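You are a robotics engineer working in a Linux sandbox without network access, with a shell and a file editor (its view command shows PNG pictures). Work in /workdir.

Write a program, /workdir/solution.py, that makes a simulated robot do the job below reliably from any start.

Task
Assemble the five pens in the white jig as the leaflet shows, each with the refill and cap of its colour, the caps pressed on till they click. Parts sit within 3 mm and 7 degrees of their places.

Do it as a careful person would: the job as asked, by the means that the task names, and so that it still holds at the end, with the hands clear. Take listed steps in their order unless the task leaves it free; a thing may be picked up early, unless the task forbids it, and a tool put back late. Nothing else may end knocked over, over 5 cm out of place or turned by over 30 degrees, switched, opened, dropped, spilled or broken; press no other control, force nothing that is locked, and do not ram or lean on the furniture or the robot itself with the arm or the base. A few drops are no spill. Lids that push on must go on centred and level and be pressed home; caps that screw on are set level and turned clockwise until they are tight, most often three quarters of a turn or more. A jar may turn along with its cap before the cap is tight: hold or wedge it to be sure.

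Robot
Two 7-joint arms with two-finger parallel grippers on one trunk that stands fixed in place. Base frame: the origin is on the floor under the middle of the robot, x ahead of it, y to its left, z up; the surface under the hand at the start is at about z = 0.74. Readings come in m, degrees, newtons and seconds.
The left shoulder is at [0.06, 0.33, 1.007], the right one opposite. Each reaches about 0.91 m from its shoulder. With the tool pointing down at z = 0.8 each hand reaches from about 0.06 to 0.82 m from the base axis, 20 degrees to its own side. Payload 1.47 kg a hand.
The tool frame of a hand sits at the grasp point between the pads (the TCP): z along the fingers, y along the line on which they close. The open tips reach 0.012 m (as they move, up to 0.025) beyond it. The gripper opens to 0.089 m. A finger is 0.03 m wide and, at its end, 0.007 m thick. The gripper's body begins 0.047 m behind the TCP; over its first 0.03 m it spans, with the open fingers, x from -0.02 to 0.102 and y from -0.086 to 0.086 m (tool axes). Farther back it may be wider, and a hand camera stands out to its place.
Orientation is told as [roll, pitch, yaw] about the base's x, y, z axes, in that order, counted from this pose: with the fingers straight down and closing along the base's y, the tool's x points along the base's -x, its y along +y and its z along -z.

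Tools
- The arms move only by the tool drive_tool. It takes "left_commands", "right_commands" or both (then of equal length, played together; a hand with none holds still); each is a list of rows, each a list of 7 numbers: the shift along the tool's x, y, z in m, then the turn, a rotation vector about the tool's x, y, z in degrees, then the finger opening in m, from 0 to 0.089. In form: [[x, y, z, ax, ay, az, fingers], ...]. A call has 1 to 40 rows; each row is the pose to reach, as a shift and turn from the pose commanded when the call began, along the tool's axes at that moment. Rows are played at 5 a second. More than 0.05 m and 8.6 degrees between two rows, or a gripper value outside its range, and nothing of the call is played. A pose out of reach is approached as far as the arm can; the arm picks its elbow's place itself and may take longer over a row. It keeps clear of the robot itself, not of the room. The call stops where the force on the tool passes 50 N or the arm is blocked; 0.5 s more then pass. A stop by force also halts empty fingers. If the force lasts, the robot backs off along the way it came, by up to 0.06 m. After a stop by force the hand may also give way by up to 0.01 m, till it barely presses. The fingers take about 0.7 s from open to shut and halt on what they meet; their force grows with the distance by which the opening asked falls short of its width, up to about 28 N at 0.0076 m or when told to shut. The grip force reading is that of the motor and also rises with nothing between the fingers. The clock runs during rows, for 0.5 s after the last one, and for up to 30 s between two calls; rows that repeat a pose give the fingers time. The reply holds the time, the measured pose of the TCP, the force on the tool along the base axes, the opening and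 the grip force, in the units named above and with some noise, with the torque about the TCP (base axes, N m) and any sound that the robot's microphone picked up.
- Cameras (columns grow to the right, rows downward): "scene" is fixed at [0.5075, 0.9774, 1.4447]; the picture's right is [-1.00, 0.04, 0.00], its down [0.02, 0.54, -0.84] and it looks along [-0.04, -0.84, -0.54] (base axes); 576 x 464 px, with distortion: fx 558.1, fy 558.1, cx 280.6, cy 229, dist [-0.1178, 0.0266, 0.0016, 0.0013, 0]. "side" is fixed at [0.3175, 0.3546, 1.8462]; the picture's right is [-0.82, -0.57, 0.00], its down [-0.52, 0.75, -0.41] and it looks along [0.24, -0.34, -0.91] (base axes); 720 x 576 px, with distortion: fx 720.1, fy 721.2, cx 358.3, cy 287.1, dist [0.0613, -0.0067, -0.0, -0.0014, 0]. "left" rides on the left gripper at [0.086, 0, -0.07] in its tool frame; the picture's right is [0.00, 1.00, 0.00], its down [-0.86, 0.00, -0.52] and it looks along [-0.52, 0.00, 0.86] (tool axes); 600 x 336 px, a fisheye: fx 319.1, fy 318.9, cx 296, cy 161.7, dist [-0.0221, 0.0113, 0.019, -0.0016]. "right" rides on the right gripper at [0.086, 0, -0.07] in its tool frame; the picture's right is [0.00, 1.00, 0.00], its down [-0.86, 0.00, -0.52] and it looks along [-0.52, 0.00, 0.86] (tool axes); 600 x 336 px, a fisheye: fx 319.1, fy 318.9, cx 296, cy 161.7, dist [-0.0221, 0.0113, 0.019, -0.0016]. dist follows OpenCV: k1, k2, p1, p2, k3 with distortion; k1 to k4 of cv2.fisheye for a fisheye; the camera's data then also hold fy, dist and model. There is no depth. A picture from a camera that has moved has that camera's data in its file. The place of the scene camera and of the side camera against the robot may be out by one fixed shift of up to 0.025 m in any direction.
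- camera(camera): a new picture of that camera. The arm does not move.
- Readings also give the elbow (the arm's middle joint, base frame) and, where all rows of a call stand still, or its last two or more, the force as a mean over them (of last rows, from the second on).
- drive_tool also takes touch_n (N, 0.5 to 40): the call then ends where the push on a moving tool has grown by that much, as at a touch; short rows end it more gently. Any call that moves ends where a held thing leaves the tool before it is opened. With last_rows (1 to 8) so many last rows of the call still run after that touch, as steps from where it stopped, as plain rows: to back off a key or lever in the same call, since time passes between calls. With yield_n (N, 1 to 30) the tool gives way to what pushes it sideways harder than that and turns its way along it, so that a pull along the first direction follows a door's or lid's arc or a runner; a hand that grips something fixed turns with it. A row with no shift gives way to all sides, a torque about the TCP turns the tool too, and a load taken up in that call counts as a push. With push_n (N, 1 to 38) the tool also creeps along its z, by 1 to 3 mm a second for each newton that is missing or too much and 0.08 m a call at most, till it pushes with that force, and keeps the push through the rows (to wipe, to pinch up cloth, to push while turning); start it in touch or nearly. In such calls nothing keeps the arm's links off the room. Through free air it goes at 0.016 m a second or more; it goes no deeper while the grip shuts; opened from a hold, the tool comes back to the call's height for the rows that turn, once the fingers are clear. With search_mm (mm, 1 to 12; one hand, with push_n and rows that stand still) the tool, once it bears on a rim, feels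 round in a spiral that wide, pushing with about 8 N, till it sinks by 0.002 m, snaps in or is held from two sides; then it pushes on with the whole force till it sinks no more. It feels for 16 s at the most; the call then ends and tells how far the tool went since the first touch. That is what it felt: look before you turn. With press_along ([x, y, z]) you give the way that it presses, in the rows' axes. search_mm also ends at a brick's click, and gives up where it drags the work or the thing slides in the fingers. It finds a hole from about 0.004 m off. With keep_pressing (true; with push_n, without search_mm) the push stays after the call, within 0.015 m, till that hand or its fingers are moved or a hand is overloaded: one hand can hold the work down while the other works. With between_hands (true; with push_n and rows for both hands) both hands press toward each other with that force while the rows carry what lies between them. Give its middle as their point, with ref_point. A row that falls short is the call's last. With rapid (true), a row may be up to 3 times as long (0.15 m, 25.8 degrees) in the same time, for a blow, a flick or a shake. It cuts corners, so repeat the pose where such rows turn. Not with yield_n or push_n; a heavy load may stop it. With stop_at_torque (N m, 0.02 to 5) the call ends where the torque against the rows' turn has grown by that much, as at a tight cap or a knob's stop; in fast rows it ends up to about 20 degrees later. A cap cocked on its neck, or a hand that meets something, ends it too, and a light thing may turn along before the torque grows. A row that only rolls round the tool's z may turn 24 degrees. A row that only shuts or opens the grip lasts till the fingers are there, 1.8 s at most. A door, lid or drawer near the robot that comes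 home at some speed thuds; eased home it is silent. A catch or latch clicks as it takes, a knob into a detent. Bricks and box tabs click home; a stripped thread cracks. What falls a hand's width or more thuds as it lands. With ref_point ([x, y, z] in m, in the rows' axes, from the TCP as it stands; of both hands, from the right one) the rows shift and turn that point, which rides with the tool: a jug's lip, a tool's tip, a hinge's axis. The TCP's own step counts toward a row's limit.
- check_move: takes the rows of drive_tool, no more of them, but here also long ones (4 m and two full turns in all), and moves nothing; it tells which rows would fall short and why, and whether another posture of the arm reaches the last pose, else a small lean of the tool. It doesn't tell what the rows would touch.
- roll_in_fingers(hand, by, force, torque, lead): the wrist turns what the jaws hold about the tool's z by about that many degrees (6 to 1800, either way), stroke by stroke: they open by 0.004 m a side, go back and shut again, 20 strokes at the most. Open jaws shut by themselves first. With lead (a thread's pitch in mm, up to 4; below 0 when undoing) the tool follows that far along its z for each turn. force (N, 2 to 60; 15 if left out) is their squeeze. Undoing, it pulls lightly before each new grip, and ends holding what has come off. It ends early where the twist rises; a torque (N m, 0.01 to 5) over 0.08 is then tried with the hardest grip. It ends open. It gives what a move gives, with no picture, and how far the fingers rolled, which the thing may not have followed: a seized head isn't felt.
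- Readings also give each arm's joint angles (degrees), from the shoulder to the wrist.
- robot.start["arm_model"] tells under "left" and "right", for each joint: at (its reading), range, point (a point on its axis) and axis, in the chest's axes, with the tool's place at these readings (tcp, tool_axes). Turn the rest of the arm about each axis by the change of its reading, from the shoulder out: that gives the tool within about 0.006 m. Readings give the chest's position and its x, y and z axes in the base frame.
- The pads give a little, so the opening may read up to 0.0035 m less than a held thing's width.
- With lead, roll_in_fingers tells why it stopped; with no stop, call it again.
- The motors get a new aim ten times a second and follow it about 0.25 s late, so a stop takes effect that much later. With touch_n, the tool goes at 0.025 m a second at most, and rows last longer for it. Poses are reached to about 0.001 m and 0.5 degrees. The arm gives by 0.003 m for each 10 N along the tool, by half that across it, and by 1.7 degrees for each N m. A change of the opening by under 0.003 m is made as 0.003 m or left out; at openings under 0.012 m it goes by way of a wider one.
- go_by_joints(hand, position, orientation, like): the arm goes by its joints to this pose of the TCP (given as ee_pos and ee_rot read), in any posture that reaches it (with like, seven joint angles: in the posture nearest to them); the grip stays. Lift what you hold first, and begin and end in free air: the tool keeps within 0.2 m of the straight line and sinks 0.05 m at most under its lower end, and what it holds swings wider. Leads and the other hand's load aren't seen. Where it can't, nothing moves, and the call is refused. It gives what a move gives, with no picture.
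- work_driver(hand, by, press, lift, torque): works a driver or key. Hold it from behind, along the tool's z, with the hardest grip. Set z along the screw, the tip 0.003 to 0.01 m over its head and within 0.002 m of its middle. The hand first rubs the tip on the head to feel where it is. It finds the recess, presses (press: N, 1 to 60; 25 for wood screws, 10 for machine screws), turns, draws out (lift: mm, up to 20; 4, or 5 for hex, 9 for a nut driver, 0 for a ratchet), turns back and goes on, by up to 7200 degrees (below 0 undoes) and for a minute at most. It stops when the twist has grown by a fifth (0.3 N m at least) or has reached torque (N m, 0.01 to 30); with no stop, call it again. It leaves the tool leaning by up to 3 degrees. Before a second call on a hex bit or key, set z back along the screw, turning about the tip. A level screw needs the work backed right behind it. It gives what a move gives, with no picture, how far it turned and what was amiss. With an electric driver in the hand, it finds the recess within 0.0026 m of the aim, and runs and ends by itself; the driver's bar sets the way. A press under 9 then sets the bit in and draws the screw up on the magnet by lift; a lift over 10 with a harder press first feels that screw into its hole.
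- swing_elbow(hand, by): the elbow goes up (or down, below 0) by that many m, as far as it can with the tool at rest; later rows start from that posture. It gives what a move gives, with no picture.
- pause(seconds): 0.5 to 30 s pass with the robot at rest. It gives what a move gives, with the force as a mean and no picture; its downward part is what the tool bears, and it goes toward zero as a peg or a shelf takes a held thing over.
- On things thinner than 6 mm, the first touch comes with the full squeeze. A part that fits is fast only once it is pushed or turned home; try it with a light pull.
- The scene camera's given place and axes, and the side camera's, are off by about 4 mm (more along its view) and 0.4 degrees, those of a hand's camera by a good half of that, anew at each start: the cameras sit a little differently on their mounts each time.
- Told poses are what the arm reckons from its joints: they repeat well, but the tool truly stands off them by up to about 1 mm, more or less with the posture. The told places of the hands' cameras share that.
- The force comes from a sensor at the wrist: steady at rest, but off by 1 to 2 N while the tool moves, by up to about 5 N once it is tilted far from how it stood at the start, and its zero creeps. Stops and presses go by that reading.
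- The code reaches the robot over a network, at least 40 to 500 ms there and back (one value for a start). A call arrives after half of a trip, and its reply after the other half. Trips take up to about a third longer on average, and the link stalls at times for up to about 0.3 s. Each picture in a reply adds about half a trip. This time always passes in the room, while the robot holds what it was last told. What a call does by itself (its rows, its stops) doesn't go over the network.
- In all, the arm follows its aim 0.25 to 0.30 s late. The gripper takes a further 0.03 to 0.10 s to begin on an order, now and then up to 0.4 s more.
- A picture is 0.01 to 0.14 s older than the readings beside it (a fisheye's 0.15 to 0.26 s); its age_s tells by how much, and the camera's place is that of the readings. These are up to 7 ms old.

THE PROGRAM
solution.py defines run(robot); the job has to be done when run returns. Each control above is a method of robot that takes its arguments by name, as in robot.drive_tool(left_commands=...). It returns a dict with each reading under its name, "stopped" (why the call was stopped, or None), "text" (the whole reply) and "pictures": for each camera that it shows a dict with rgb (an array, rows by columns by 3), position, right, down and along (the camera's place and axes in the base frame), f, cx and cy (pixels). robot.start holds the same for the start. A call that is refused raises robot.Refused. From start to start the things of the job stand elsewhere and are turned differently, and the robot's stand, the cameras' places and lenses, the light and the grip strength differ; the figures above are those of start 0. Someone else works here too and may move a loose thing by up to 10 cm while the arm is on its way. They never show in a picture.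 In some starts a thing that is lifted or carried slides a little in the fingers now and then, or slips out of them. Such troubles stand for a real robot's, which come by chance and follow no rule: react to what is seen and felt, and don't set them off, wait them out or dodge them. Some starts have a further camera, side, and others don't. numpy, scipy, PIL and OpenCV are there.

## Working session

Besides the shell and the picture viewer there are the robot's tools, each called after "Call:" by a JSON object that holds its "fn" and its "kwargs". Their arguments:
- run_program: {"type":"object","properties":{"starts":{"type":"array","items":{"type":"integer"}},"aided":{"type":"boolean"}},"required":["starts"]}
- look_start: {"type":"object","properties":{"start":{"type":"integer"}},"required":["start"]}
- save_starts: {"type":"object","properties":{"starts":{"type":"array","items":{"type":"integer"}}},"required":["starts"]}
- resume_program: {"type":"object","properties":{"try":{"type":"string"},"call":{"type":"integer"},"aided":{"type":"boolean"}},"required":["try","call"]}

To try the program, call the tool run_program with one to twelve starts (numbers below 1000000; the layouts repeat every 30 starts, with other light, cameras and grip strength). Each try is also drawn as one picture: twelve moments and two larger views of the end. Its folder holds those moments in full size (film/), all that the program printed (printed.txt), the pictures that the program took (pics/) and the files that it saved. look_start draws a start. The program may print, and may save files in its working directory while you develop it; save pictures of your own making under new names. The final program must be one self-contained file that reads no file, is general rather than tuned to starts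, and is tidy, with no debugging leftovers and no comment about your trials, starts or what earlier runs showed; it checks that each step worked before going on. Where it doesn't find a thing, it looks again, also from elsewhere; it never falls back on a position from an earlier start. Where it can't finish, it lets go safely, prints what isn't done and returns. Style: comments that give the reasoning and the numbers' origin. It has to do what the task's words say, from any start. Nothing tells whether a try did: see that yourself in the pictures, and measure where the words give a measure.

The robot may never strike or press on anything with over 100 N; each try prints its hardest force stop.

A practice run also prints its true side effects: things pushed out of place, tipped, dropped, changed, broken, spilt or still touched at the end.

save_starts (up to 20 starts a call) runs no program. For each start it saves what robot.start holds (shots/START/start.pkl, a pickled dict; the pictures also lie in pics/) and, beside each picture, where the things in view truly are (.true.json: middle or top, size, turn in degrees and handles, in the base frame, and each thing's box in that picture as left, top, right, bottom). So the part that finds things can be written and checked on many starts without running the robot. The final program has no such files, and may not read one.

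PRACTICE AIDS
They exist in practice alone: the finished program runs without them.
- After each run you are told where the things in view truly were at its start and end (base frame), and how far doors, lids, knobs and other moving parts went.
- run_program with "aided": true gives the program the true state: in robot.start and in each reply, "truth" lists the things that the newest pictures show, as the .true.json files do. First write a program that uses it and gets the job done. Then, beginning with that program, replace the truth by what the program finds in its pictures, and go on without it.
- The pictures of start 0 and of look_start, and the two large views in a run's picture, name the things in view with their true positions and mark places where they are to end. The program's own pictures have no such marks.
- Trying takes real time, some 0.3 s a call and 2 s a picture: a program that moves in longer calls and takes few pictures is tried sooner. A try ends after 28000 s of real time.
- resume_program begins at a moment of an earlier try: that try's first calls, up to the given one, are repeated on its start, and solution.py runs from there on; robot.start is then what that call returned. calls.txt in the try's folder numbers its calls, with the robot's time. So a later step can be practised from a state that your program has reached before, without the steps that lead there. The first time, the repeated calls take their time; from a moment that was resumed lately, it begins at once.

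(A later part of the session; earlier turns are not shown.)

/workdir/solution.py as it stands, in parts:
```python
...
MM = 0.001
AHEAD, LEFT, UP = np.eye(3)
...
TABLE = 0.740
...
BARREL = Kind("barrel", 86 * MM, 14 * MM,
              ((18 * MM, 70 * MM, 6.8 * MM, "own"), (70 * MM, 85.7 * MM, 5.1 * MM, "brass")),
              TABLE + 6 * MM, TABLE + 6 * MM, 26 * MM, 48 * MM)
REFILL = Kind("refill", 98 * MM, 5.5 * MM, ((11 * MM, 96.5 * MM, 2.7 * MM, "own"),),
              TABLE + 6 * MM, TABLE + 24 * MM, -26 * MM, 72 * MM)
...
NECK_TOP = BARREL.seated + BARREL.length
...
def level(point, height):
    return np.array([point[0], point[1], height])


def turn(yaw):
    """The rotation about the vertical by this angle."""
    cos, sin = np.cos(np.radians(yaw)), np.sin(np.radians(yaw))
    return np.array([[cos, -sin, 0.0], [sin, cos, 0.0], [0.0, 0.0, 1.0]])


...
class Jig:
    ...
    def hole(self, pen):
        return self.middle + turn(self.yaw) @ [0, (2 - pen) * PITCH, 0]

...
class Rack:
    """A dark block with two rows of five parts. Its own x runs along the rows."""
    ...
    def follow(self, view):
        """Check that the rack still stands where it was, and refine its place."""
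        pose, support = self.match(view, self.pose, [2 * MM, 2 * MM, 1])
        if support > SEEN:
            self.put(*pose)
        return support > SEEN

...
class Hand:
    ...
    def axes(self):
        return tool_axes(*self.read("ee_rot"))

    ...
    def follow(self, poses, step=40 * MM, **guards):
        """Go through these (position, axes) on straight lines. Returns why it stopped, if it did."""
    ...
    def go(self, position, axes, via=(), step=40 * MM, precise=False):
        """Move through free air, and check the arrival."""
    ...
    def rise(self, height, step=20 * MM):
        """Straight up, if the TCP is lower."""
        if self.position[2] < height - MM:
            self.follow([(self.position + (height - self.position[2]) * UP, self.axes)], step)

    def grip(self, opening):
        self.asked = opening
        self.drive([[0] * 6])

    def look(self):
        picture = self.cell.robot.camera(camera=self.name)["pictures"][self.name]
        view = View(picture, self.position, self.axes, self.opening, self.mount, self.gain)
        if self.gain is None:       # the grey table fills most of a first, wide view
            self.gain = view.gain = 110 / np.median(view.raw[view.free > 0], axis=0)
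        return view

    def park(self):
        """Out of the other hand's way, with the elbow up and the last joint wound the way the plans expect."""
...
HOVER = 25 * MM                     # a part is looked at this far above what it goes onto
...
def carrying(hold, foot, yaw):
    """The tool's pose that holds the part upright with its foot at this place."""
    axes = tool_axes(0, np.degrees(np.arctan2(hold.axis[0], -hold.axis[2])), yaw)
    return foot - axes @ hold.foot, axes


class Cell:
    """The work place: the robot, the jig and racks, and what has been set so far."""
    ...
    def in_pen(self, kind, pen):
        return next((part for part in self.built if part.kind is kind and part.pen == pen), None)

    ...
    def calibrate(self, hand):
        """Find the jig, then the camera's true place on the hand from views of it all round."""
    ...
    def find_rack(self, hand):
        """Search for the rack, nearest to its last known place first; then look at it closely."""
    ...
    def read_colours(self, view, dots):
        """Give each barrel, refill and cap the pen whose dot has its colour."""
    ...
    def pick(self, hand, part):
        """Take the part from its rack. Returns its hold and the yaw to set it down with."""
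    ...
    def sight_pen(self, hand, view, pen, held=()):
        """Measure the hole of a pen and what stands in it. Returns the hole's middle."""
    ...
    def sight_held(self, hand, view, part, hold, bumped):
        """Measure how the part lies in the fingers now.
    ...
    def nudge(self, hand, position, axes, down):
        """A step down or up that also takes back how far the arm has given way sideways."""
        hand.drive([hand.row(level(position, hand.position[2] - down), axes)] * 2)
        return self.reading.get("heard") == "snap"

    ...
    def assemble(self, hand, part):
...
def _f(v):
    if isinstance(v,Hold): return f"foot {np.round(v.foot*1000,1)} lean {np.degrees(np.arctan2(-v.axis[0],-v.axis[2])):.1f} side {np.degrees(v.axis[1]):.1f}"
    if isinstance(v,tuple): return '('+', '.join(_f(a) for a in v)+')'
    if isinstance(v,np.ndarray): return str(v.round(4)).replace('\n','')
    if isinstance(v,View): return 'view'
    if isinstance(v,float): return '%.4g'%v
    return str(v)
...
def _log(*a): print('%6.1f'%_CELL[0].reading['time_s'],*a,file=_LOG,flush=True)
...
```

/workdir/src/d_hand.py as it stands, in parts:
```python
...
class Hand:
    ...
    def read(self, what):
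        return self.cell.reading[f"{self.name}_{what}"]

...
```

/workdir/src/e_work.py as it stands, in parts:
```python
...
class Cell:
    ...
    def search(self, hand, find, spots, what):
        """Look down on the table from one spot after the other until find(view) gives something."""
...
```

```bash
cd /workdir; for s in 0 6 7 13; do echo == $s; grep -n "TROUBLE" runs/016_start$s/log.txt | head -1; L=$(grep -n "TROUBLE" runs/016_start$s/log.txt | head -1 | cut -d: -f1); sed -n "$((L-7)),$((L))p" runs/016_start$s/log.txt | sed 's/J \[[^]]*\]//' | cut -c1-200; done; grep -h "sight_held" runs/016_start*/log.txt | wc -l
```

```text
== 0
157: 182.2 TROUBLE the barrel of pen 3 has left the fingers
 175.2    look 27 [0.7035 0.285  0.8187] [-0.2, 0.1, -20.2]
 175.2 follow -> True [ 0.6327  0.242  13.1362]
 175.2    locate the barrel of pen 3 0.81 dfoot [ 0. -0.  0.] dtop [-0.6  0.  -0. ] tilt 0.4 true-est [0.6 0.5 0. ] tilt 0
 177.0      . 1 {} [0.7035 0.285  0.8188] [-0.1, 0.1, -20.2] F [0.2, -0.4, 0.2] op 0.0139   
 177.0 pick the barrel of pen 3 -> (foot [-1.1  0.  72.8] lean -0.5 side -0.0, -50) 
 178.5    drive 9 {} [0.7038 0.2848 0.9036] [-0.1, 0.0, -20.2] F [-0.4, -0.6, 0.4] op 0.0  stopped in row 5 (left hand): the held thing left the tool; the comman 
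 182.2      . 15 {} [ 0.6361 -0.0193  0.8882] [0.0, 0.5, -50.0] F [-0.1, -0.5, 0.0] op 0.0   
 182.2 TROUBLE the barrel of pen 3 has left the fingers
== 6
656: 639.5 TROUBLE the right hand did not reach [0.537 0.061 0.933]: stopped in row 4 (right hand): the held thing left the tool; the commanded pose is now the measured one
 634.4    look 95 [ 0.557  -0.2784  0.8004] [-0.3, 0.2, -4.9]
 634.4 follow -> True [ 0.5485 -0.2538 19.7248]
 634.4    locate the cap of pen 1 0.80 dfoot [-0.  0.  0.] dtop [-0.1  0.1 -0. ] tilt 0.2 true-est [ 0.8  0.2 -0.5] tilt 0
 635.7      . 1 {} [ 0.557  -0.2784  0.8005] [-0.3, 0.2, -4.9] F [-0.2, -0.8, 0.0] op 0.0143   
 635.7 pick the cap of pen 1 -> (foot [-0.4  0.  46.5] lean -0.3 side -0.0, -24.81) 
 638.3      . 10 {} [ 0.5572 -0.2786  0.9566] [-0.3, 0.1, -4.9] F [-0.3, -0.8, 0.1] op 0.0143   
 639.5    drive 15 {} [ 0.5515 -0.1787  0.9568] [-0.3, 0.4, -10.9] F [-0.2, -1.2, 0.5] op 0.0  stopped in row 4 (right hand): the held thing left the tool; the comma thud
 639.5 TROUBLE the right hand did not reach [0.537 0.061 0.933]: stopped in row 4 (right hand): the held thing left the tool; the commanded pose is now the measured one
== 7
220: 228.9 TROUBLE the refill of pen 1 has left the fingers
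 223.7    look 35 [0.5316 0.0221 0.8448] [0.2, -8.2, -49.8]
 223.7 follow -> True [0.5678 0.0523 8.7017]
 223.7    locate the refill of pen 1 1.00 dfoot [-0. -0.  0.] dtop [ 0.3 -0.1 -0. ] tilt 0.2 true-est [-0.3 -0.5  0. ] tilt 2
 225.1      . 1 {} [0.5312 0.0218 0.845 ] [0.1, -8.2, -49.8] F [-1.3, -0.5, 0.6] op 0.0057   
 225.1 pick the refill of pen 1 -> (foot [12.6 -0.  98.2] lean 8.4 side 0.0, -50) 
 226.5    drive 10 {} [0.531  0.0219 0.9259] [0.3, -8.3, -49.8] F [-0.4, -0.1, 0.6] op 0.0  stopped in row 5 (left hand): the held thing left the tool; the comman 
 228.9      . 9 {} [ 0.6374 -0.0394  0.9556] [0.2, -8.2, -49.8] F [-0.1, -0.1, 0.4] op 0.0   
 228.9 TROUBLE the refill of pen 1 has left the fingers
== 13
103: 111.3 TROUBLE the left hand did not reach [ 0.638 -0.049  0.889]: stopped in row 9 (left hand): the held thing left the tool; the commanded pose is now the measured one
 105.2    look 20 [0.718  0.2518 0.8199] [-0.1, -4.0, -25.0]
 105.2 follow -> True [ 0.7177  0.2259 -1.1992]
 105.2    locate the barrel of pen 5 0.75 dfoot [0. 0. 0.] dtop [ 0.5  0.3 -0. ] tilt 0.4 true-est [-0.5  0.   0. ] tilt 0
 106.7      . 1 {} [0.7181 0.2519 0.82  ] [-0.1, -4.0, -25.0] F [0.4, 0.0, 0.2] op 0.014   
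 106.7 pick the barrel of pen 5 -> (foot [ 5.   0.  73.8] lean 4.2 side 0.0, -50) 
 109.1      . 9 {} [0.7184 0.252  0.9427] [-0.1, -4.0, -25.0] F [0.4, -0.6, 0.2] op 0.014   
 111.3    drive 15 {} [0.6525 0.0101 0.9432] [-0.2, -3.9, -44.9] F [-0.7, -0.9, 0.1] op 0.0  stopped in row 9 (left hand): the held thing left the tool; the comman thud
 111.3 TROUBLE the left hand did not reach [ 0.638 -0.049  0.889]: stopped in row 9 (left hand): the held thing left the tool; the commanded pose is now the measured one
170
```

```bash
cd /workdir && cat > slides.py <<'E'
import sys,re,glob
for f in sorted(glob.glob('runs/%03d_*/log.txt'%int(sys.argv[1]))):
    out=[];L=open(f).read().split('\n')
    for i,l in enumerate(L):
        if ' sight_held ' in l:
            m=re.search(r'locate the (\w+) of pen (\d) ([\d.]+) dfoot \[(.*?)\] dtop \[(.*?)\]',L[i-1])
            a=list(map(float,m[4].split())); b=list(map(float,m[5].split()))
            if max(map(abs,a+b))>2.0 or float(m[3])<0.7: out.append(f"{l[:6].strip()} {m[1]}{m[2]} s{m[3]} f{a} t{b}")
    print(f.split('/')[1],len([l for l in L if ' sight_held ' in l]),len([l for l in L if ' assemble ' in l]),*out,sep='\n    ' if 0 else ' | ')
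E
python3 slides.py 16
```

```text
016_start0 | 4 | 4
016_start1 | 23 | 20 | 154.5 barrel5 s0.74 f[2.4, -2.7, -0.8] t[-0.7, 0.5, -1.0]
016_start13 | 2 | 2
016_start17 | 18 | 16 | 230.0 refill4 s1.00 f[0.6, -2.2, -12.4] t[-0.4, -0.1, -12.5]
016_start2 | 12 | 9 | 332.9 refill2 s0.81 f[6.6, -6.8, 1.6] t[-1.1, 0.9, 0.9]
016_start26 | 21 | 20
016_start28 | 7 | 5 | 227.0 refill4 s0.78 f[9.8, -13.8, 2.4] t[-0.9, 1.4, 0.7]
016_start3 | 20 | 20
016_start4 | 20 | 20
016_start5 | 17 | 15
016_start6 | 20 | 17 | 180.9 barrel3 s0.95 f[1.4, -2.3, -0.3] t[-0.7, 0.6, -0.4]
016_start7 | 6 | 6
```

```bash
cd /workdir && python3 - <<'E'
import cv2,numpy as np
ims=[cv2.imread(f'runs/016_start{s}/film.png')[600:] for s in (13,6,2,5)]
w=max(i.shape[1] for i in ims)
cv2.imwrite('tmp/a.png',np.vstack([np.pad(i,((0,0),(0,w-i.shape[1]),(0,0))) for i in ims]))
E
```

```text
(no output)
```

View /workdir/tmp/a.png

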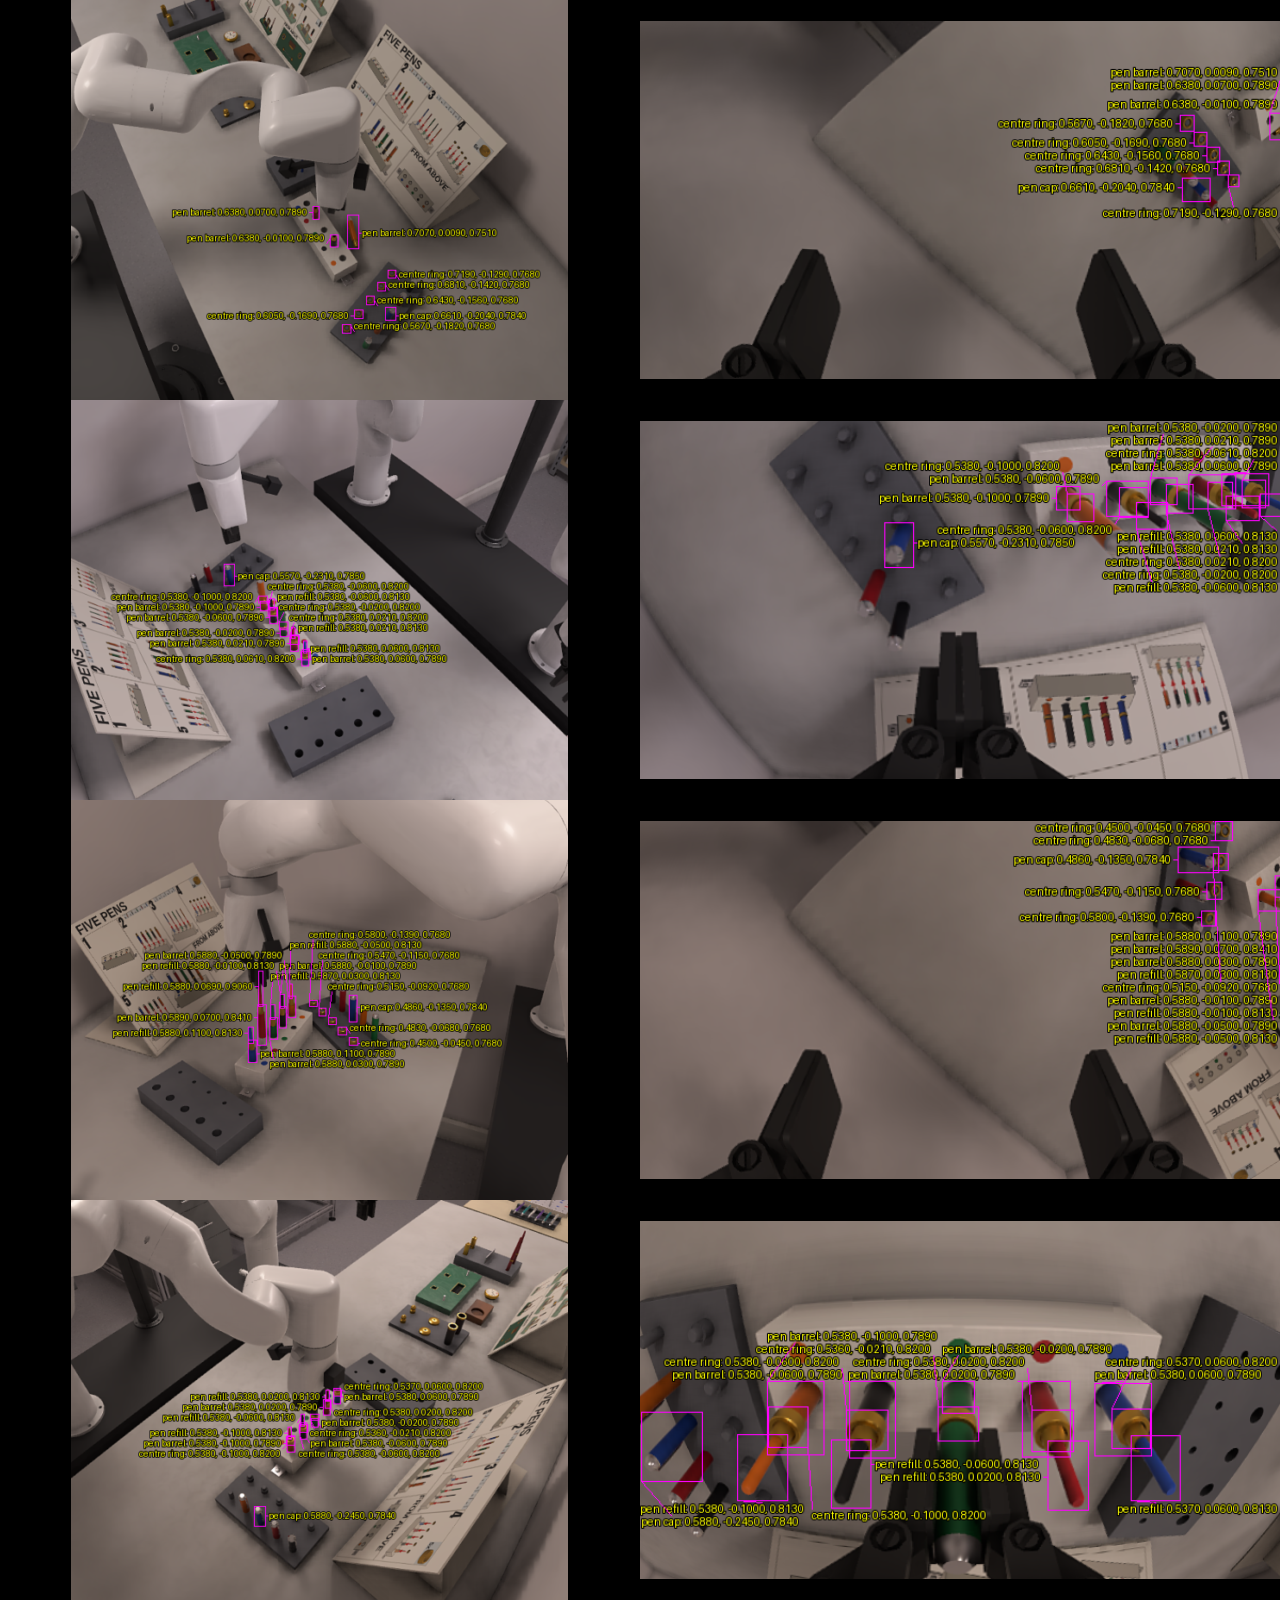

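```bash
cd /workdir && for s in 2 28; do echo == $s; tail -n 16 runs/016_start$s/log.txt | grep -v '      \. ' | sed 's/J \[[^]]*\]//' | cut -c1-170; done; for s in 5 17; do echo == $s; L=$(grep -n " pick " runs/016_start$s/log.txt | tail -1 | cut -d: -f1); sed -n "$L,\$p" runs/016_start$s/log.txt | grep -v '      \. '| sed 's/J \[[^]]*\]//' | cut -c1-150; done
```

```text
== 2
 322.4    look 49 [0.5868 0.0703 0.9529] [-0.1, -0.3, -44.8]
 322.4    locate the refill of pen 2 1.00 dfoot [-0.4 -0.1 -0. ] dtop [-0.2 -0.2 -0. ] tilt 0.3 true-est [0.3 0.2 0.2] tilt 1
 322.4 sight_held the refill of pen 2 -> foot [ 0.5 -0.4 96.1] lean 0.6 side 0.1 
 322.4    locate the barrel of pen 2 0.93 dfoot [ 0.2 -0.2  0. ] dtop [ 0.4  0.7 -0. ] tilt 0.6 true-est [0.6 0.1 0. ] tilt 0
 329.9    drive 29 {'touch_n': 4} [0.5871 0.0704 0.8999] [-0.3, -0.5, -45.3] F [0.0, 0.3, 0.0] op 0.0057  stopped in row 15 (left hand): the force on the tool changed by 
 332.9    look 50 [0.5878 0.07   0.953 ] [0.2, -0.8, -44.8]
 332.9    locate the refill of pen 2 0.81 dfoot [ 6.6 -6.8  1.6] dtop [-1.1  0.9  0.9] tilt 6.6 true-est [-2.9  2.5 -1.2] tilt 0
 332.9 sight_held the refill of pen 2 -> foot [-9.  -0.6 94.6] lean -5.8 side 0.1 
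 332.9    locate the barrel of pen 2 0.39 dfoot [0. 0. 0.] dtop [0. 0. 0.] tilt 0.0 
 332.9 TROUBLE the barrel of pen 2 is not seen in the jig
 332.9 
== 28
 215.9    look 32 [ 0.6838 -0.1058  0.9596] [0.0, -23.3, -55.1]
 215.9    locate the refill of pen 4 0.96 dfoot [-1.   0.5 -0.4] dtop [-0.4 -0.3 -0.4] tilt 0.1 true-est [ 0.5 -0.5  0.1] tilt 2
 215.9 sight_held the refill of pen 4 -> foot [35.3 -0.5 95.6] lean 23.4 side -0.0 
 215.9    locate the barrel of pen 4 0.74 dfoot [ 0.1 -0.2  0. ] dtop [-0.8  1.6 -0. ] tilt 1.3 true-est [ 1.2 -1.   0. ] tilt 2
 223.8    drive 29 {'touch_n': 4} [ 0.6842 -0.1028  0.9059] [-0.1, -23.3, -55.1] F [0.1, -0.5, 1.1] op 0.0056  stopped in row 16 (left hand): the force on the tool change
 227.0    look 33 [ 0.6841 -0.1045  0.9586] [-0.1, -23.2, -55.1]
 227.0    locate the refill of pen 4 0.78 dfoot [  9.8 -13.8   2.4] dtop [-0.9  1.4  0.7] tilt 10.8 true-est [-3.1  5.4 -1.4] tilt 1
 227.0 sight_held the refill of pen 4 -> foot [ 18.8  -0.4 100. ] lean 12.4 side -0.1 
 227.0    locate the barrel of pen 4 0.27 dfoot [0. 0. 0.] dtop [0. 0. 0.] tilt 0.0 
 227.0 TROUBLE the barrel of pen 4 is not seen in the jig
 227.0 
== 5
 542.5 pick the cap of pen 3 -> (foot [-0.1 -0.  47.1] lean -0.0 side -0.0, 0.1522) 
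 548.0    look 82 [ 0.5376 -0.0195  0.9334] [-0.3, 0.0, 0.3]
 548.0    locate the cap of pen 3 0.97 dfoot [-0.2 -0.1 -0.2] dtop [ 0.1 -0.  -0.2] tilt 0.4 
 548.0 sight_held the cap of pen 3 -> foot [ 0.  -0.1 47.3] lean 0.2 side 0.0 
 548.0    locate the ring of pen 3 1.00 dfoot [-0.1 -0.3  0. ] dtop [-0.1 -0.3  0. ] tilt 0.0 true-est [0.2 0.  0. ] tilt 0
 548.0    locate the barrel of pen 3 0.41 dfoot [0. 0. 0.] dtop [0. 0. 0.] tilt 0.2 true-est [ 0.2 -0.1  0. ] tilt 0
 548.0    locate the refill of pen 3 1.00 dfoot [-0.   0.2  0. ] dtop [ 0.4  0.1 -0. ] tilt 0.3 true-est [ 0.  -0.1  0. ] tilt 0
 556.6    drive 20 {'touch_n': 4} [ 0.5385 -0.02    0.8726] [-0.2, -0.5, 0.1] F [0.3, 0.3, 0.7] op 0.0144  stopped in row 20 (right hand): the force o
 556.6 set_down the cap of pen 3 -> ([ 0.5378 -0.0197  0.79  ], foot [ 0.  -0.1 47.3] lean 0.2 side 0.0) 
 558.7    drive 2 {} [ 0.5385 -0.0195  0.8723] [0.1, -0.2, 0.1] F [0.5, 0.3, 5.5] op 0.0144   
 559.7    drive 2 {} [ 0.5384 -0.0191  0.8721] [0.1, -0.3, 0.1] F [0.3, 0.0, 8.2] op 0.0144   
 560.7    drive 2 {} [ 0.5385 -0.0194  0.872 ] [0.2, -0.5, 0.1] F [0.4, 0.4, 10.4] op 0.0144   
 561.7    drive 2 {} [ 0.5375 -0.0189  0.8717] [-0.1, -0.3, 0.2] F [0.5, 0.6, 12.5] op 0.0144   
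 562.7    drive 2 {} [ 0.5383 -0.0199  0.8697] [-0.1, -0.3, 0.2] F [0.3, 0.2, 12.8] op 0.0144   
 563.7    drive 2 {} [ 0.5379 -0.0201  0.8683] [0.0, 0.1, 0.2] F [0.6, 0.5, 13.1] op 0.0144   
 564.8    drive 2 {} [ 0.5381 -0.0192  0.8659] [0.1, -0.2, 0.2] F [0.3, 0.2, 12.6] op 0.0144   
 565.8    drive 2 {} [ 0.5373 -0.02    0.8641] [0.1, -0.2, 0.2] F [0.5, 0.2, 12.4] op 0.0144   
 566.8    drive 2 {} [ 0.5365 -0.0204  0.8643] [-0.1, 0.0, 0.1] F [1.8, 0.5, 5.6] op 0.0144   
 567.8 press -> False 
 567.8 TROUBLE the cap of pen 3 did not click
 567.8 
== 17
 646.7 pick the cap of pen 5 -> (foot [-0.1 -0.  46.7] lean -0.1 side -0.0, 0.07999) 
 652.1    look 87 [ 0.6887 -0.1008  0.9327] [0.0, 0.2, 0.0]
 652.1    locate the cap of pen 5 0.93 dfoot [0.1 0.6 0.3] dtop [0.1 0.4 0.3] tilt 0.2 
 652.1 sight_held the cap of pen 5 -> foot [-0.2  0.6 46.4] lean -0.1 side -0.2 
 652.1    locate the ring of pen 5 0.74 dfoot [-0.2 -0.2  0. ] dtop [-0.2 -0.2  0. ] tilt 0.0 true-est [0.  0.6 0. ] tilt 0
 652.1    locate the barrel of pen 5 0.61 dfoot [-0. -0.  0.] dtop [-0.1 -0.1 -0. ] tilt 0.3 true-est [ 0.  -0.4  0. ] tilt 0
 652.1    locate the refill of pen 5 0.96 dfoot [-0.   0.1  0. ] dtop [ 1.1 -0.  -0. ] tilt 0.4 true-est [-0.4 -0.3  0. ] tilt 1
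 661.6    drive 20 {'touch_n': 4} [ 0.6887 -0.1003  0.8722] [-0.2, -0.5, 0.5] F [0.3, 0.1, 0.7] op 0.0145  stopped in row 20 (right hand): the force o
 661.6 set_down the cap of pen 5 -> ([ 0.6882 -0.0995  0.79  ], foot [-0.2  0.6 46.4] lean -0.1 side -0.2) 
 664.0    drive 2 {} [ 0.6889 -0.0992  0.872 ] [0.0, 0.3, 0.4] F [0.2, 0.0, 4.9] op 0.0145   
 665.2    drive 2 {} [ 0.688  -0.1006  0.8719] [0.2, -0.1, -0.1] F [0.3, 0.1, 7.2] op 0.0145   
 666.3    drive 2 {} [ 0.6886 -0.1     0.872 ] [0.2, -0.2, -0.1] F [0.0, 0.2, 9.4] op 0.0145   
 667.5    drive 2 {} [ 0.689  -0.0997  0.8718] [-0.1, 0.1, 0.3] F [0.3, 0.2, 11.3] op 0.0145   
 668.7    drive 2 {} [ 0.6882 -0.1001  0.8702] [-0.1, 0.1, 0.3] F [0.2, 0.1, 11.7] op 0.0145   
 669.8    drive 2 {} [ 0.6881 -0.0996  0.8686] [0.0, 0.0, -0.3] F [0.3, -0.3, 11.9] op 0.0145   
 671.0    drive 2 {} [ 0.6885 -0.1006  0.8666] [0.2, 0.0, 0.2] F [0.0, 0.1, 12.0] op 0.0145   
 672.1    drive 2 {} [ 0.6876 -0.0998  0.8648] [-0.2, 0.3, 0.1] F [0.4, -0.2, 11.8] op 0.0145   
 673.3    drive 2 {} [ 0.6885 -0.0996  0.8626] [-0.2, 0.3, 0.1] F [0.0, 0.2, 11.7] op 0.0145   
 674.5    drive 2 {} [ 0.687  -0.101   0.8626] [0.4, 0.2, 0.1] F [2.2, 1.3, 5.5] op 0.0145   
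 676.9 press -> False 
 676.9 TROUBLE the cap of pen 5 did not click
 676.9 
```

```bash
cd /workdir && cat > stops.py <<'E'
import sys,re,glob,numpy as np
from scipy.spatial.transform import Rotation as Ro
for f in sorted(glob.glob('runs/%03d_*/log.txt'%int(sys.argv[1]))):
    L=open(f).read().split('\n'); held=None; out=[]
    for i,l in enumerate(L):
        m=re.search(r'sight_held the (\w+) of pen (\d) -> foot \[(.*?)\]',l)
        if m: held=(m[1],m[2],np.array(list(map(float,m[3].split())))/1000,i)
        m=re.search(r"drive \d+ \{'touch_n': [\d.]+\} \[(.*?)\] \[(.*?)\] F \[(.*?)\]",l)
        if m and held:
            R=Ro.from_euler('xyz',list(map(float,m[2].split(','))),degrees=True).as_matrix()@np.diag([-1,1,-1.])
            foot=np.array(list(map(float,m[1].split())))+R@held[2]
            seat=dict(barrel=.746,refill=.764,ring=.816,cap=.824)[held[0]]
            if foot[2]-seat>0.003:
                print(f.split('/')[1],l[:6],held[0],held[1],'foot',foot.round(4),'F',m[3])
                for k in L[held[3]-1:i]:
                    if 'locate' in k: print('      ',k[16:150])
            held=None
E
python3 stops.py 16; grep -h -B3 "press -> True" runs/016_start{1,3,4,26}/log.txt | grep -v "press" | sed 's/J \[[^]]*\]//' | cut -c1-130 | head -0; grep -h snap runs/016_*/log.txt | sed 's/J \[[^]]*\]//' | cut -c1-130
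```

```text
016_start1  128.6 barrel 5 foot [ 0.6369 -0.0015  0.7518] F 0.9, -1.4, -0.7
        the barrel of pen 5 0.78 dfoot [-0.4 -0.2 -1. ] dtop [-0.1 -0.2 -1. ] tilt 0.2 true-est [1.2 2.  0.9] tilt 1
016_start1  139.2 barrel 5 foot [ 0.6371 -0.0019  0.7541] F 0.9, -1.1, -0.1
        the barrel of pen 5 0.74 dfoot [ 1.9 -1.4 -0.2] dtop [-0.2  0.5 -0.2] tilt 1.9 true-est [0.7 2.3 0.7] tilt 3
016_start1  151.2 barrel 5 foot [ 0.637  -0.002   0.7539] F 4.2, -1.4, -2.2
        the barrel of pen 5 0.77 dfoot [ 1.6 -1.7 -0.6] dtop [-0.3  0.4 -0.7] tilt 2.2 true-est [-0.3  2.1  1.8] tilt 3
016_start17  510.6 ring 3 foot [ 0.6874 -0.0198  0.8296] F -0.5, 0.3, -1.0
        the ring of pen 3 0.94 dfoot [ 0.2 -0.  -0.4] dtop [ 0.3 -0.1 -0.4] tilt 0.5 true-est [-1.1  0.7  1.1] tilt 2
        the barrel of pen 3 0.86 dfoot [ 0. -0.  0.] dtop [ 0.2  0.9 -0. ] tilt 0.6 true-est [-0.2  0.8  0. ] tilt 0
        the refill of pen 3 0.96 dfoot [0.3 0.3 0. ] dtop [-0.7 -0.9  0. ] tilt 0.5 true-est [-0.1  0.8  0. ] tilt 1
016_start2  146.6 barrel 1 foot [0.5877 0.11   0.7561] F 2.0, 0.8, -0.7
        the barrel of pen 1 1.00 dfoot [ 0.3 -0.1 -0.3] dtop [-0.  -0.3 -0.3] tilt 0.4 true-est [0.2 0.5 0.5] tilt 0
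016_start2  329.9 refill 2 foot [0.5867 0.0695 0.8038] F 0.0, 0.3, 0.0
        the refill of pen 2 1.00 dfoot [-0.4 -0.1 -0. ] dtop [-0.2 -0.2 -0. ] tilt 0.3 true-est [0.3 0.2 0.2] tilt 1
        the barrel of pen 2 0.93 dfoot [ 0.2 -0.2  0. ] dtop [ 0.4  0.7 -0. ] tilt 0.6 true-est [0.6 0.1 0. ] tilt 0
016_start26  290.1 refill 1 foot [0.6365 0.01   0.8027] F -0.2, -0.2, -0.9
        the refill of pen 1 1.00 dfoot [-0.2  0.4  0.2] dtop [-0.  -0.1  0.2] tilt 0.3 true-est [-0.3 -0.6  0.2] tilt 1
        the barrel of pen 1 0.99 dfoot [0.4 0.1 0. ] dtop [-0.1  0.1 -0. ] tilt 0.4 true-est [ 0.3 -0.4  0. ] tilt 0
016_start28  223.8 refill 4 foot [ 0.6867 -0.1076  0.8041] F 0.1, -0.5, 1.1
        the refill of pen 4 0.96 dfoot [-1.   0.5 -0.4] dtop [-0.4 -0.3 -0.4] tilt 0.1 true-est [ 0.5 -0.5  0.1] tilt 2
        the barrel of pen 4 0.74 dfoot [ 0.1 -0.2  0. ] dtop [-0.8  1.6 -0. ] tilt 1.3 true-est [ 1.2 -1.   0. ] tilt 2
016_start5  244.6 refill 1 foot [0.539  0.0595 0.8031] F 0.0, 0.4, -0.7
        the refill of pen 1 1.00 dfoot [-1.2  0.8 -0.3] dtop [-0.  -0.2 -0.3] tilt 1.0 true-est [-0.9  0.7  0.7] tilt 1
        the barrel of pen 1 0.97 dfoot [0.4 0.  0. ] dtop [ 0.   0.3 -0. ] tilt 0.3 true-est [-0.4  0.5  0. ] tilt 0
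016_start6  177.7 barrel 3 foot [ 0.5379 -0.0201  0.7572] F 2.4, -1.3, -0.7
        the barrel of pen 3 0.96 dfoot [-0.   0.  -0.5] dtop [ 0.2  0.2 -0.5] tilt 0.2 true-est [-0.9  0.7  0.6] tilt 1
016_start6  188.8 barrel 3 foot [ 0.5378 -0.0206  0.7532] F 1.4, -0.8, -0.6
        the barrel of pen 3 0.95 dfoot [ 1.4 -2.3 -0.3] dtop [-0.7  0.6 -0.4] tilt 2.7 true-est [-0.7  1.   1.2] tilt 3
016_start6  199.8 barrel 3 foot [ 0.5385 -0.0205  0.755 ] F 1.6, -0.8, -0.4
        the barrel of pen 3 0.96 dfoot [ 1.8 -1.9 -0.4] dtop [-0.2  1.  -0.5] tilt 2.6 true-est [-1.2  0.9  1.8] tilt 3
 615.9    drive 2 {} [0.6371 0.0793 0.8716] [0.4, -8.4, 4.7] F [-0.2, -0.6, 14.5] op 0.0145   snap
 655.5    drive 2 {} [ 0.6382 -0.0002  0.8709] [0.2, 0.0, 0.5] F [0.6, -0.4, 14.9] op 0.0145   snap
 696.8    drive 2 {} [0.6341 0.1587 0.8741] [0.4, -19.9, 10.0] F [1.5, -0.4, 15.3] op 0.0139   snap
 742.4    drive 2 {} [0.6327 0.1203 0.8742] [0.0, -16.8, 0.0] F [0.9, -0.4, 15.6] op 0.0145   snap
 784.0    drive 2 {} [0.6357 0.04   0.8711] [0.0, -4.3, 0.6] F [0.6, -0.1, 15.1] op 0.0145   snap
 626.2    drive 2 {} [ 0.6856 -0.0207  0.8695] [0.0, -8.1, -0.1] F [0.1, 0.9, 11.3] op 0.0145   snap
 661.1    drive 2 {} [ 0.6379 -0.0697  0.8689] [-0.2, 0.2, -24.6] F [0.7, 0.4, 12.4] op 0.0144   snap
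 707.1    drive 2 {} [ 0.6362 -0.1486  0.8679] [-0.2, -0.5, -24.5] F [0.3, -0.1, 13.0] op 0.014   snap
 750.5    drive 2 {} [0.6359 0.0108 0.8684] [-0.2, -0.1, -24.2] F [1.3, 1.2, 11.9] op 0.0144   snap
 796.3    drive 2 {} [ 0.6381 -0.0302  0.8712] [0.2, -0.3, -9.3] F [0.1, -0.3, 13.5] op 0.014   snap
 842.6    drive 2 {} [ 0.6374 -0.1103  0.8732] [0.3, -1.4, -9.5] F [0.2, -0.3, 14.0] op 0.014   snap
 571.0    drive 2 {} [ 0.5869 -0.0199  0.8704] [0.1, -0.2, -4.9] F [-0.2, -0.7, 13.3] op 0.0143   snap
 612.0    drive 2 {} [ 0.5871 -0.0999  0.8706] [0.1, -0.2, -4.8] F [-0.4, -0.2, 13.8] op 0.0143   snap
 655.7    drive 2 {} [0.5874 0.0596 0.8709] [0.1, -0.2, -4.8] F [-0.3, -0.4, 13.9] op 0.0143   snap
 699.4    drive 2 {} [0.5875 0.0201 0.8706] [0.2, -0.1, -4.9] F [-0.3, -0.8, 15.5] op 0.0143   snap
 742.4    drive 2 {} [ 0.5871 -0.0591  0.8701] [-0.2, -0.1, -4.8] F [-0.1, -0.4, 15.4] op 0.0143   snap
 573.6    drive 2 {} [ 0.6377 -0.0693  0.8709] [0.0, 0.0, -25.3] F [-0.2, 0.0, 15.5] op 0.0144   snap
 613.3    drive 2 {} [ 0.6382 -0.1498  0.8704] [0.0, 0.3, -24.9] F [-0.2, -0.3, 13.6] op 0.0144   snap
 654.7    drive 2 {} [0.6372 0.0098 0.8705] [0.3, -0.1, -24.9] F [-0.4, 0.2, 14.5] op 0.0144   snap
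 695.6    drive 2 {} [ 0.6375 -0.0297  0.871 ] [0.1, 0.2, -10.2] F [0.1, 0.3, 13.8] op 0.014   snap
 736.3    drive 2 {} [ 0.6372 -0.1096  0.8711] [-0.1, -0.4, -4.5] F [0.1, -0.1, 13.6] op 0.0144   snap
 581.4    drive 2 {} [ 0.5376 -0.0199  0.8705] [0.1, 0.2, -24.8] F [0.0, -0.4, 14.4] op 0.0143   snap
 618.6    drive 2 {} [ 0.5375 -0.0989  0.8706] [0.1, 0.0, -24.7] F [-0.1, -1.6, 15.9] op 0.0143   snap
```

```bash
cd /workdir && mkdir -p exp && cat > exp/e1.py <<'E'

def _tr(hand,near,tag):
    hand.look(); o=[]
    for th in _TRUTH[0]:
        if np.linalg.norm(np.array(th['centre'][:2])-near[:2])<0.015: o.append((th['name'][4:10],np.round(np.array(th['centre'])-[*near[:2],0],4).tolist(),th['tilt']))
    _log('EXP',tag,o)
def run(robot):
    c=Cell(robot); h=c.left
    c.right.park(); h.park()
    c.rack=rack=Rack((BARREL,REFILL),TABLE+36*MM)
    dots=c.calibrate(h); c.read_colours(c.find_rack(h),dots)
    P=list(rack.parts)
    for p in P[:5]:
        try: c.assemble(h,p)
        except Trouble: h.rise(0.95)
    for i,p in enumerate(P[5:]):
      try:
        hold,yaw=c.pick(h,p); hole=h.jig.hole(p.pen); h.rise(0.99)
        h.go(*carrying(hold,level(hole,NECK_TOP+HOVER),yaw),via=[carrying(hold,level(hole,0.887),yaw)])
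        v=h.look(); hold=c.sight_held(h,v,p,hold,False); hole=c.sight_pen(h,v,p.pen,[p]); neck=c.in_pen(BARREL,p.pen).top
        off=turn(i*77)[:,0]*1.5*MM
        h.go(*carrying(hold,neck+off+10*MM*UP,yaw),precise=True)
        s=h.follow([carrying(hold,level(neck+off,0.81),yaw)],3*MM,touch_n=4)
        foot=lambda:(h.position+h.axes@hold.foot)
        _log('EXP entered',i,_f(foot()-[*neck[:2],0]),h.read('contact_force'))
        if s: h.rise(0.97); h.grip(0.02); continue
        if i==4:
            h.grip(0.016); h.rise(0.96); _tr(h,neck,'early release'); continue
        pos,ax=carrying(hold,level(neck+off,0.81),yaw); z0=h.load
        for k in range(16):
            c.nudge(h,pos,ax,1.5*MM); _log('EXP step',_f(foot()-[*neck[:2],0]),h.read('contact_force'))
            if h.load-z0>(2,2,5,9)[i]: break
        _tr(h,neck,'pushed')
        if i==1:
            for a in range(0,720,60):
                q=pos-off+off*np.cos(np.radians(a))+np.cross(UP,off)*np.sin(np.radians(a))
                c.nudge(h,q,ax,0.3*MM); _log('EXP circle',_f(foot()-[*neck[:2],0]),h.read('contact_force'))
                if h.load-z0<0.7: break
        h.grip(0.016); h.rise(0.96); _tr(h,neck,'released')
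      except Trouble: h.grip(0.02); h.rise(0.97)
E
cat > exp.sh <<'E'
#!/bin/bash
cd /workdir; cat src/[a-z]_*.py exp/$1.py > solution.py; python3 -c "import ast;ast.parse(open('solution.py').read())"
E
chmod +x exp.sh; ./exp.sh e1
```

```text
(no output)
```

Call:
{"fn": "run_program", "kwargs": {"starts": [2,3], "aided": true}}

```text
start 2: the program ran to its end; ended at 362 s after 261 calls; force stops 0; side effects: none; picture: runs/017_start2/film.png
truly, at the start (base frame, m): pen barrel middle [0.674, 0.245, 0.789], turned -106.0 degrees; pen refill middle [0.583, 0.216, 0.795], turned -106.0 degrees; centre ring middle [0.45, -0.045, 0.768], turned -126.0 degrees; pen barrel middle [0.559, 0.278, 0.789], turned -106.0 degrees; pen refill middle [0.699, 0.183, 0.795], turned -106.0 degrees; centre ring middle [0.483, -0.068, 0.768], turned -126.0 degrees; pen barrel middle [0.713, 0.234, 0.789], turned -106.0 degrees; pen refill middle [0.622, 0.205, 0.795], turned -106.0 degrees; centre ring middle [0.515, -0.092, 0.768], turned -126.0 degrees; pen barrel middle [0.597, 0.267, 0.789], turned -106.0 degrees; pen refill middle [0.544, 0.227, 0.795], turned -106.0 degrees; centre ring middle [0.547, -0.115, 0.768], turned -126.0 degrees; pen barrel middle [0.636, 0.256, 0.789], turned -106.0 degrees; pen refill middle [0.661, 0.194, 0.795], turned -106.0 degrees; centre ring middle [0.58, -0.139, 0.768], turned -126.0 degrees; pen cap middle [0.486, -0.135, 0.784], turned -126.0 degrees
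truly, at the end (base frame, m): pen barrel middle [0.588, 0.111, 0.789], turned -106.0 degrees; pen refill middle [0.589, 0.111, 0.813], turned -109.0 degrees; centre ring middle [0.45, -0.045, 0.768], turned -126.0 degrees; pen barrel middle [0.588, 0.07, 0.789], turned -106.0 degrees; pen refill middle [0.588, 0.07, 0.813], turned -115.0 degrees; centre ring middle [0.483, -0.068, 0.768], turned -126.0 degrees; pen barrel middle [0.588, 0.03, 0.789], turned -118.0 degrees; pen refill middle [0.587, 0.031, 0.813], turned -123.0 degrees; centre ring middle [0.515, -0.092, 0.768], turned -126.0 degrees; pen barrel middle [0.588, -0.01, 0.789], turned -111.0 degrees; pen refill middle [0.588, -0.01, 0.813], turned -127.0 degrees; centre ring middle [0.547, -0.115, 0.768], turned -126.0 degrees; pen barrel middle [0.588, -0.05, 0.789], turned -131.0 degrees; pen refill middle [0.588, -0.05, 0.813], turned -130.0 degrees; centre ring middle [0.58, -0.139, 0.768], turned -126.0 degrees; pen cap middle [0.486, -0.135, 0.784], turned -126.0 degrees

start 3: the program ran to its end; ended at 407 s after 274 calls; force stops 0; side effects: none; picture: runs/017_start3/film.png
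truly, at the start (base frame, m): pen barrel middle [0.563, 0.204, 0.789], turned -77.0 degrees; pen refill middle [0.498, 0.135, 0.795], turned -77.0 degrees; centre ring middle [0.412, -0.237, 0.768], turned -86.0 degrees; pen barrel middle [0.446, 0.177, 0.789], turned -77.0 degrees; pen refill middle [0.615, 0.162, 0.795], turned -77.0 degrees; centre ring middle [0.452, -0.234, 0.768], turned -86.0 degrees; pen barrel middle [0.602, 0.214, 0.789], turned -77.0 degrees; pen refill middle [0.537, 0.144, 0.795], turned -77.0 degrees; centre ring middle [0.492, -0.23, 0.768], turned -86.0 degrees; pen barrel middle [0.485, 0.186, 0.789], turned -77.0 degrees; pen refill middle [0.459, 0.125, 0.795], turned -77.0 degrees; centre ring middle [0.532, -0.227, 0.768], turned -86.0 degrees; pen barrel middle [0.524, 0.195, 0.789], turned -77.0 degrees; pen refill middle [0.576, 0.153, 0.795], turned -77.0 degrees; centre ring middle [0.572, -0.224, 0.768], turned -86.0 degrees; pen cap middle [0.497, -0.282, 0.784], turned -86.0 degrees
truly, at the end (base frame, m): pen barrel middle [0.588, 0.061, 0.789], turned -89.0 degrees; pen refill middle [0.588, 0.062, 0.813], turned -88.0 degrees; centre ring middle [0.412, -0.237, 0.768], turned -86.0 degrees; pen barrel middle [0.588, 0.02, 0.789], turned -96.0 degrees; pen refill middle [0.588, 0.02, 0.813], turned -97.0 degrees; centre ring middle [0.452, -0.234, 0.768], turned -86.0 degrees; pen barrel middle [0.588, -0.019, 0.789], turned -91.0 degrees; pen refill middle [0.586, -0.019, 0.813], turned -92.0 degrees; centre ring middle [0.492, -0.23, 0.768], turned -86.0 degrees; pen barrel middle [0.588, -0.06, 0.789], turned -104.0 degrees; pen refill middle [0.59, -0.06, 0.813], turned -89.0 degrees; centre ring middle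 [0.532, -0.227, 0.768], turned -86.0 degrees; pen barrel middle [0.588, -0.1, 0.789], turned -98.0 degrees; pen refill middle [0.586, -0.1, 0.813], turned -101.0 degrees; centre ring middle [0.572, -0.224, 0.768], turned -86.0 degrees; pen cap middle [0.497, -0.282, 0.784], turned -86.0 degrees
```

```bash
cd /workdir && for s in 2 3; do grep EXP runs/017_start$s/log.txt | awk '/step|circle/{n++; split($0,a,"]"); if ($NF+0>0.9 || n%6==0) print; next}{print}' | cut -c8-170; done
```

```text
EXP entered 0 [0.0014 0.0002 0.8095] [-0.2, 0.2, 0.6]
EXP step [ 0.0019 -0.      0.805 ] [-0.9, -0.1, 3.1]
EXP pushed [('barrel', [0.0015, -0.0001, 0.789], 1), ('refill', [0.0025, -0.0001, 0.854], 0)]
EXP released [('barrel', [0.0005, -0.0001, 0.789], 0), ('refill', [0.0005, -0.0001, 0.813], 1)]
EXP entered 1 [0.0003 0.0018 0.8102] [0.1, 0.4, 0.6]
EXP step [0.0006 0.0025 0.8072] [0.3, 0.2, 0.6]
EXP step [0.0007 0.0004 0.7985] [0.0, 0.2, 0.4]
EXP step [-0.0004  0.0011  0.7959] [1.0, -0.6, 1.3]
EXP step [0.0001 0.0016 0.7894] [0.5, -1.2, 0.7]
EXP pushed [('barrel', [0.0006, 0.0011, 0.789], 2), ('refill', [0.0016, 0.0021, 0.835], 1)]
EXP released [('barrel', [0.0006, 0.0011, 0.789], 2), ('refill', [0.0016, 0.0011, 0.813], 2)]
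EXP entered 2 [-0.0006  0.001   0.8103] [0.1, 0.2, 0.4]
EXP step [-0.0021  0.0001  0.8053] [0.1, 0.0, 0.0]
EXP step [-0.001   0.0014  0.8045] [0.2, 0.5, 1.8]
EXP step [-0.0012  0.0009  0.8045] [-0.2, 0.8, 3.5]
EXP step [-0.0018  0.0004  0.7969] [0.4, 0.2, 0.6]
EXP step [-0.0008  0.0013  0.7945] [0.2, -1.2, 1.2]
EXP step [-0.0009  0.001   0.788 ] [0.3, 0.2, 0.2]
EXP pushed [('barrel', [-0.0003, 0.0014, 0.789], 2), ('refill', [-0.0003, 0.0014, 0.835], 0)]
EXP released [('barrel', [0.0007, 0.0004, 0.789], 1), ('refill', [-0.0003, 0.0014, 0.813], 1)]
EXP entered 3 [-0.0013 -0.0018  0.8102] [0.1, 0.3, 0.5]
EXP step [-0.001  -0.0011  0.8032] [-0.1, 0.1, 0.6]
EXP step [-0.0004 -0.0006  0.7936] [0.0, 0.1, 0.5]
EXP pushed [('barrel', [0.0011, -0.0003, 0.789], 2), ('refill', [0.0001, -0.0003, 0.836], 1)]
EXP released [('barrel', [0.0011, -0.0003, 0.789], 1), ('refill', [0.0011, -0.0003, 0.813], 0)]
EXP entered 4 [ 0.0015 -0.0016  0.8102] [0.3, 0.1, 0.6]
EXP early release [('barrel', [0.0003, 0.0001, 0.789], 0), ('refill', [0.0003, 0.0001, 0.813], 1)]
EXP entered 0 [ 0.0018 -0.0003  0.8106] [0.1, 0.0, 0.2]
EXP step [ 0.0019 -0.0007  0.8022] [0.2, 0.0, 0.2]
EXP step [0.0017 0.0001 0.7927] [0.1, -0.1, 0.1]
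EXP pushed [('barrel', [0.0009, -0.0005, 0.789], 2), ('refill', [0.0019, -0.0005, 0.836], 0)]
EXP released [('barrel', [-0.0001, -0.0005, 0.789], 2), ('refill', [0.0019, -0.0005, 0.813], 3)]
EXP entered 1 [0.0006 0.0014 0.8097] [-0.1, -0.2, 0.0]
EXP step [0.0008 0.0007 0.8066] [0.1, 0.0, 0.4]
EXP step [0.0005 0.0018 0.798 ] [0.1, -0.1, 0.2]
EXP step [0.0008 0.0006 0.7889] [0.2, -0.2, 0.3]
EXP pushed [('barrel', [0.0003, 0.0005, 0.789], 2), ('refill', [0.0003, 0.0005, 0.835], 1)]
EXP released [('barrel', [0.0003, 0.0005, 0.789], 2), ('refill', [0.0003, 0.0015, 0.813], 2)]
EXP entered 2 [-0.0013  0.0004  0.81  ] [0.3, -0.1, 0.3]
EXP step [-0.0012  0.0004  0.8053] [0.2, 0.0, 0.5]
EXP step [-0.0017  0.0001  0.805 ] [0.0, 0.0, 2.6]
EXP step [-0.0015  0.0005  0.7969] [1.1, -0.3, -0.1]
EXP step [-0.0013  0.0012  0.7869] [1.1, -0.7, 0.5]
EXP pushed [('barrel', [0.0005, 0.0004, 0.789], 3), ('refill', [-0.0015, 0.0004, 0.835], 0)]
EXP released [('barrel', [0.0005, 0.0004, 0.789], 2), ('refill', [-0.0015, 0.0004, 0.813], 2)]
EXP entered 3 [-0.001  -0.0008  0.8105] [0.1, -0.2, 0.4]
EXP step [-0.001  -0.0009  0.8044] [0.1, -0.2, 2.8]
EXP step [-0.0007 -0.0009  0.7938] [0.3, -0.2, 0.5]
EXP pushed [('barrel', [-0.0009, -0.0014, 0.789], 2), ('refill', [-0.0009, -0.0024, 0.836], 0)]
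EXP released [('barrel', [0.0001, -0.0014, 0.789], 2), ('refill', [-0.0019, -0.0014, 0.813], 2)]
EXP entered 4 [ 0.0003 -0.0007  0.8092] [0.0, -0.1, 0.4]
EXP early release [('barrel', [-0.0002, -0.0009, 0.789], 0), ('refill', [-0.0002, -0.0009, 0.813], 1)]
```

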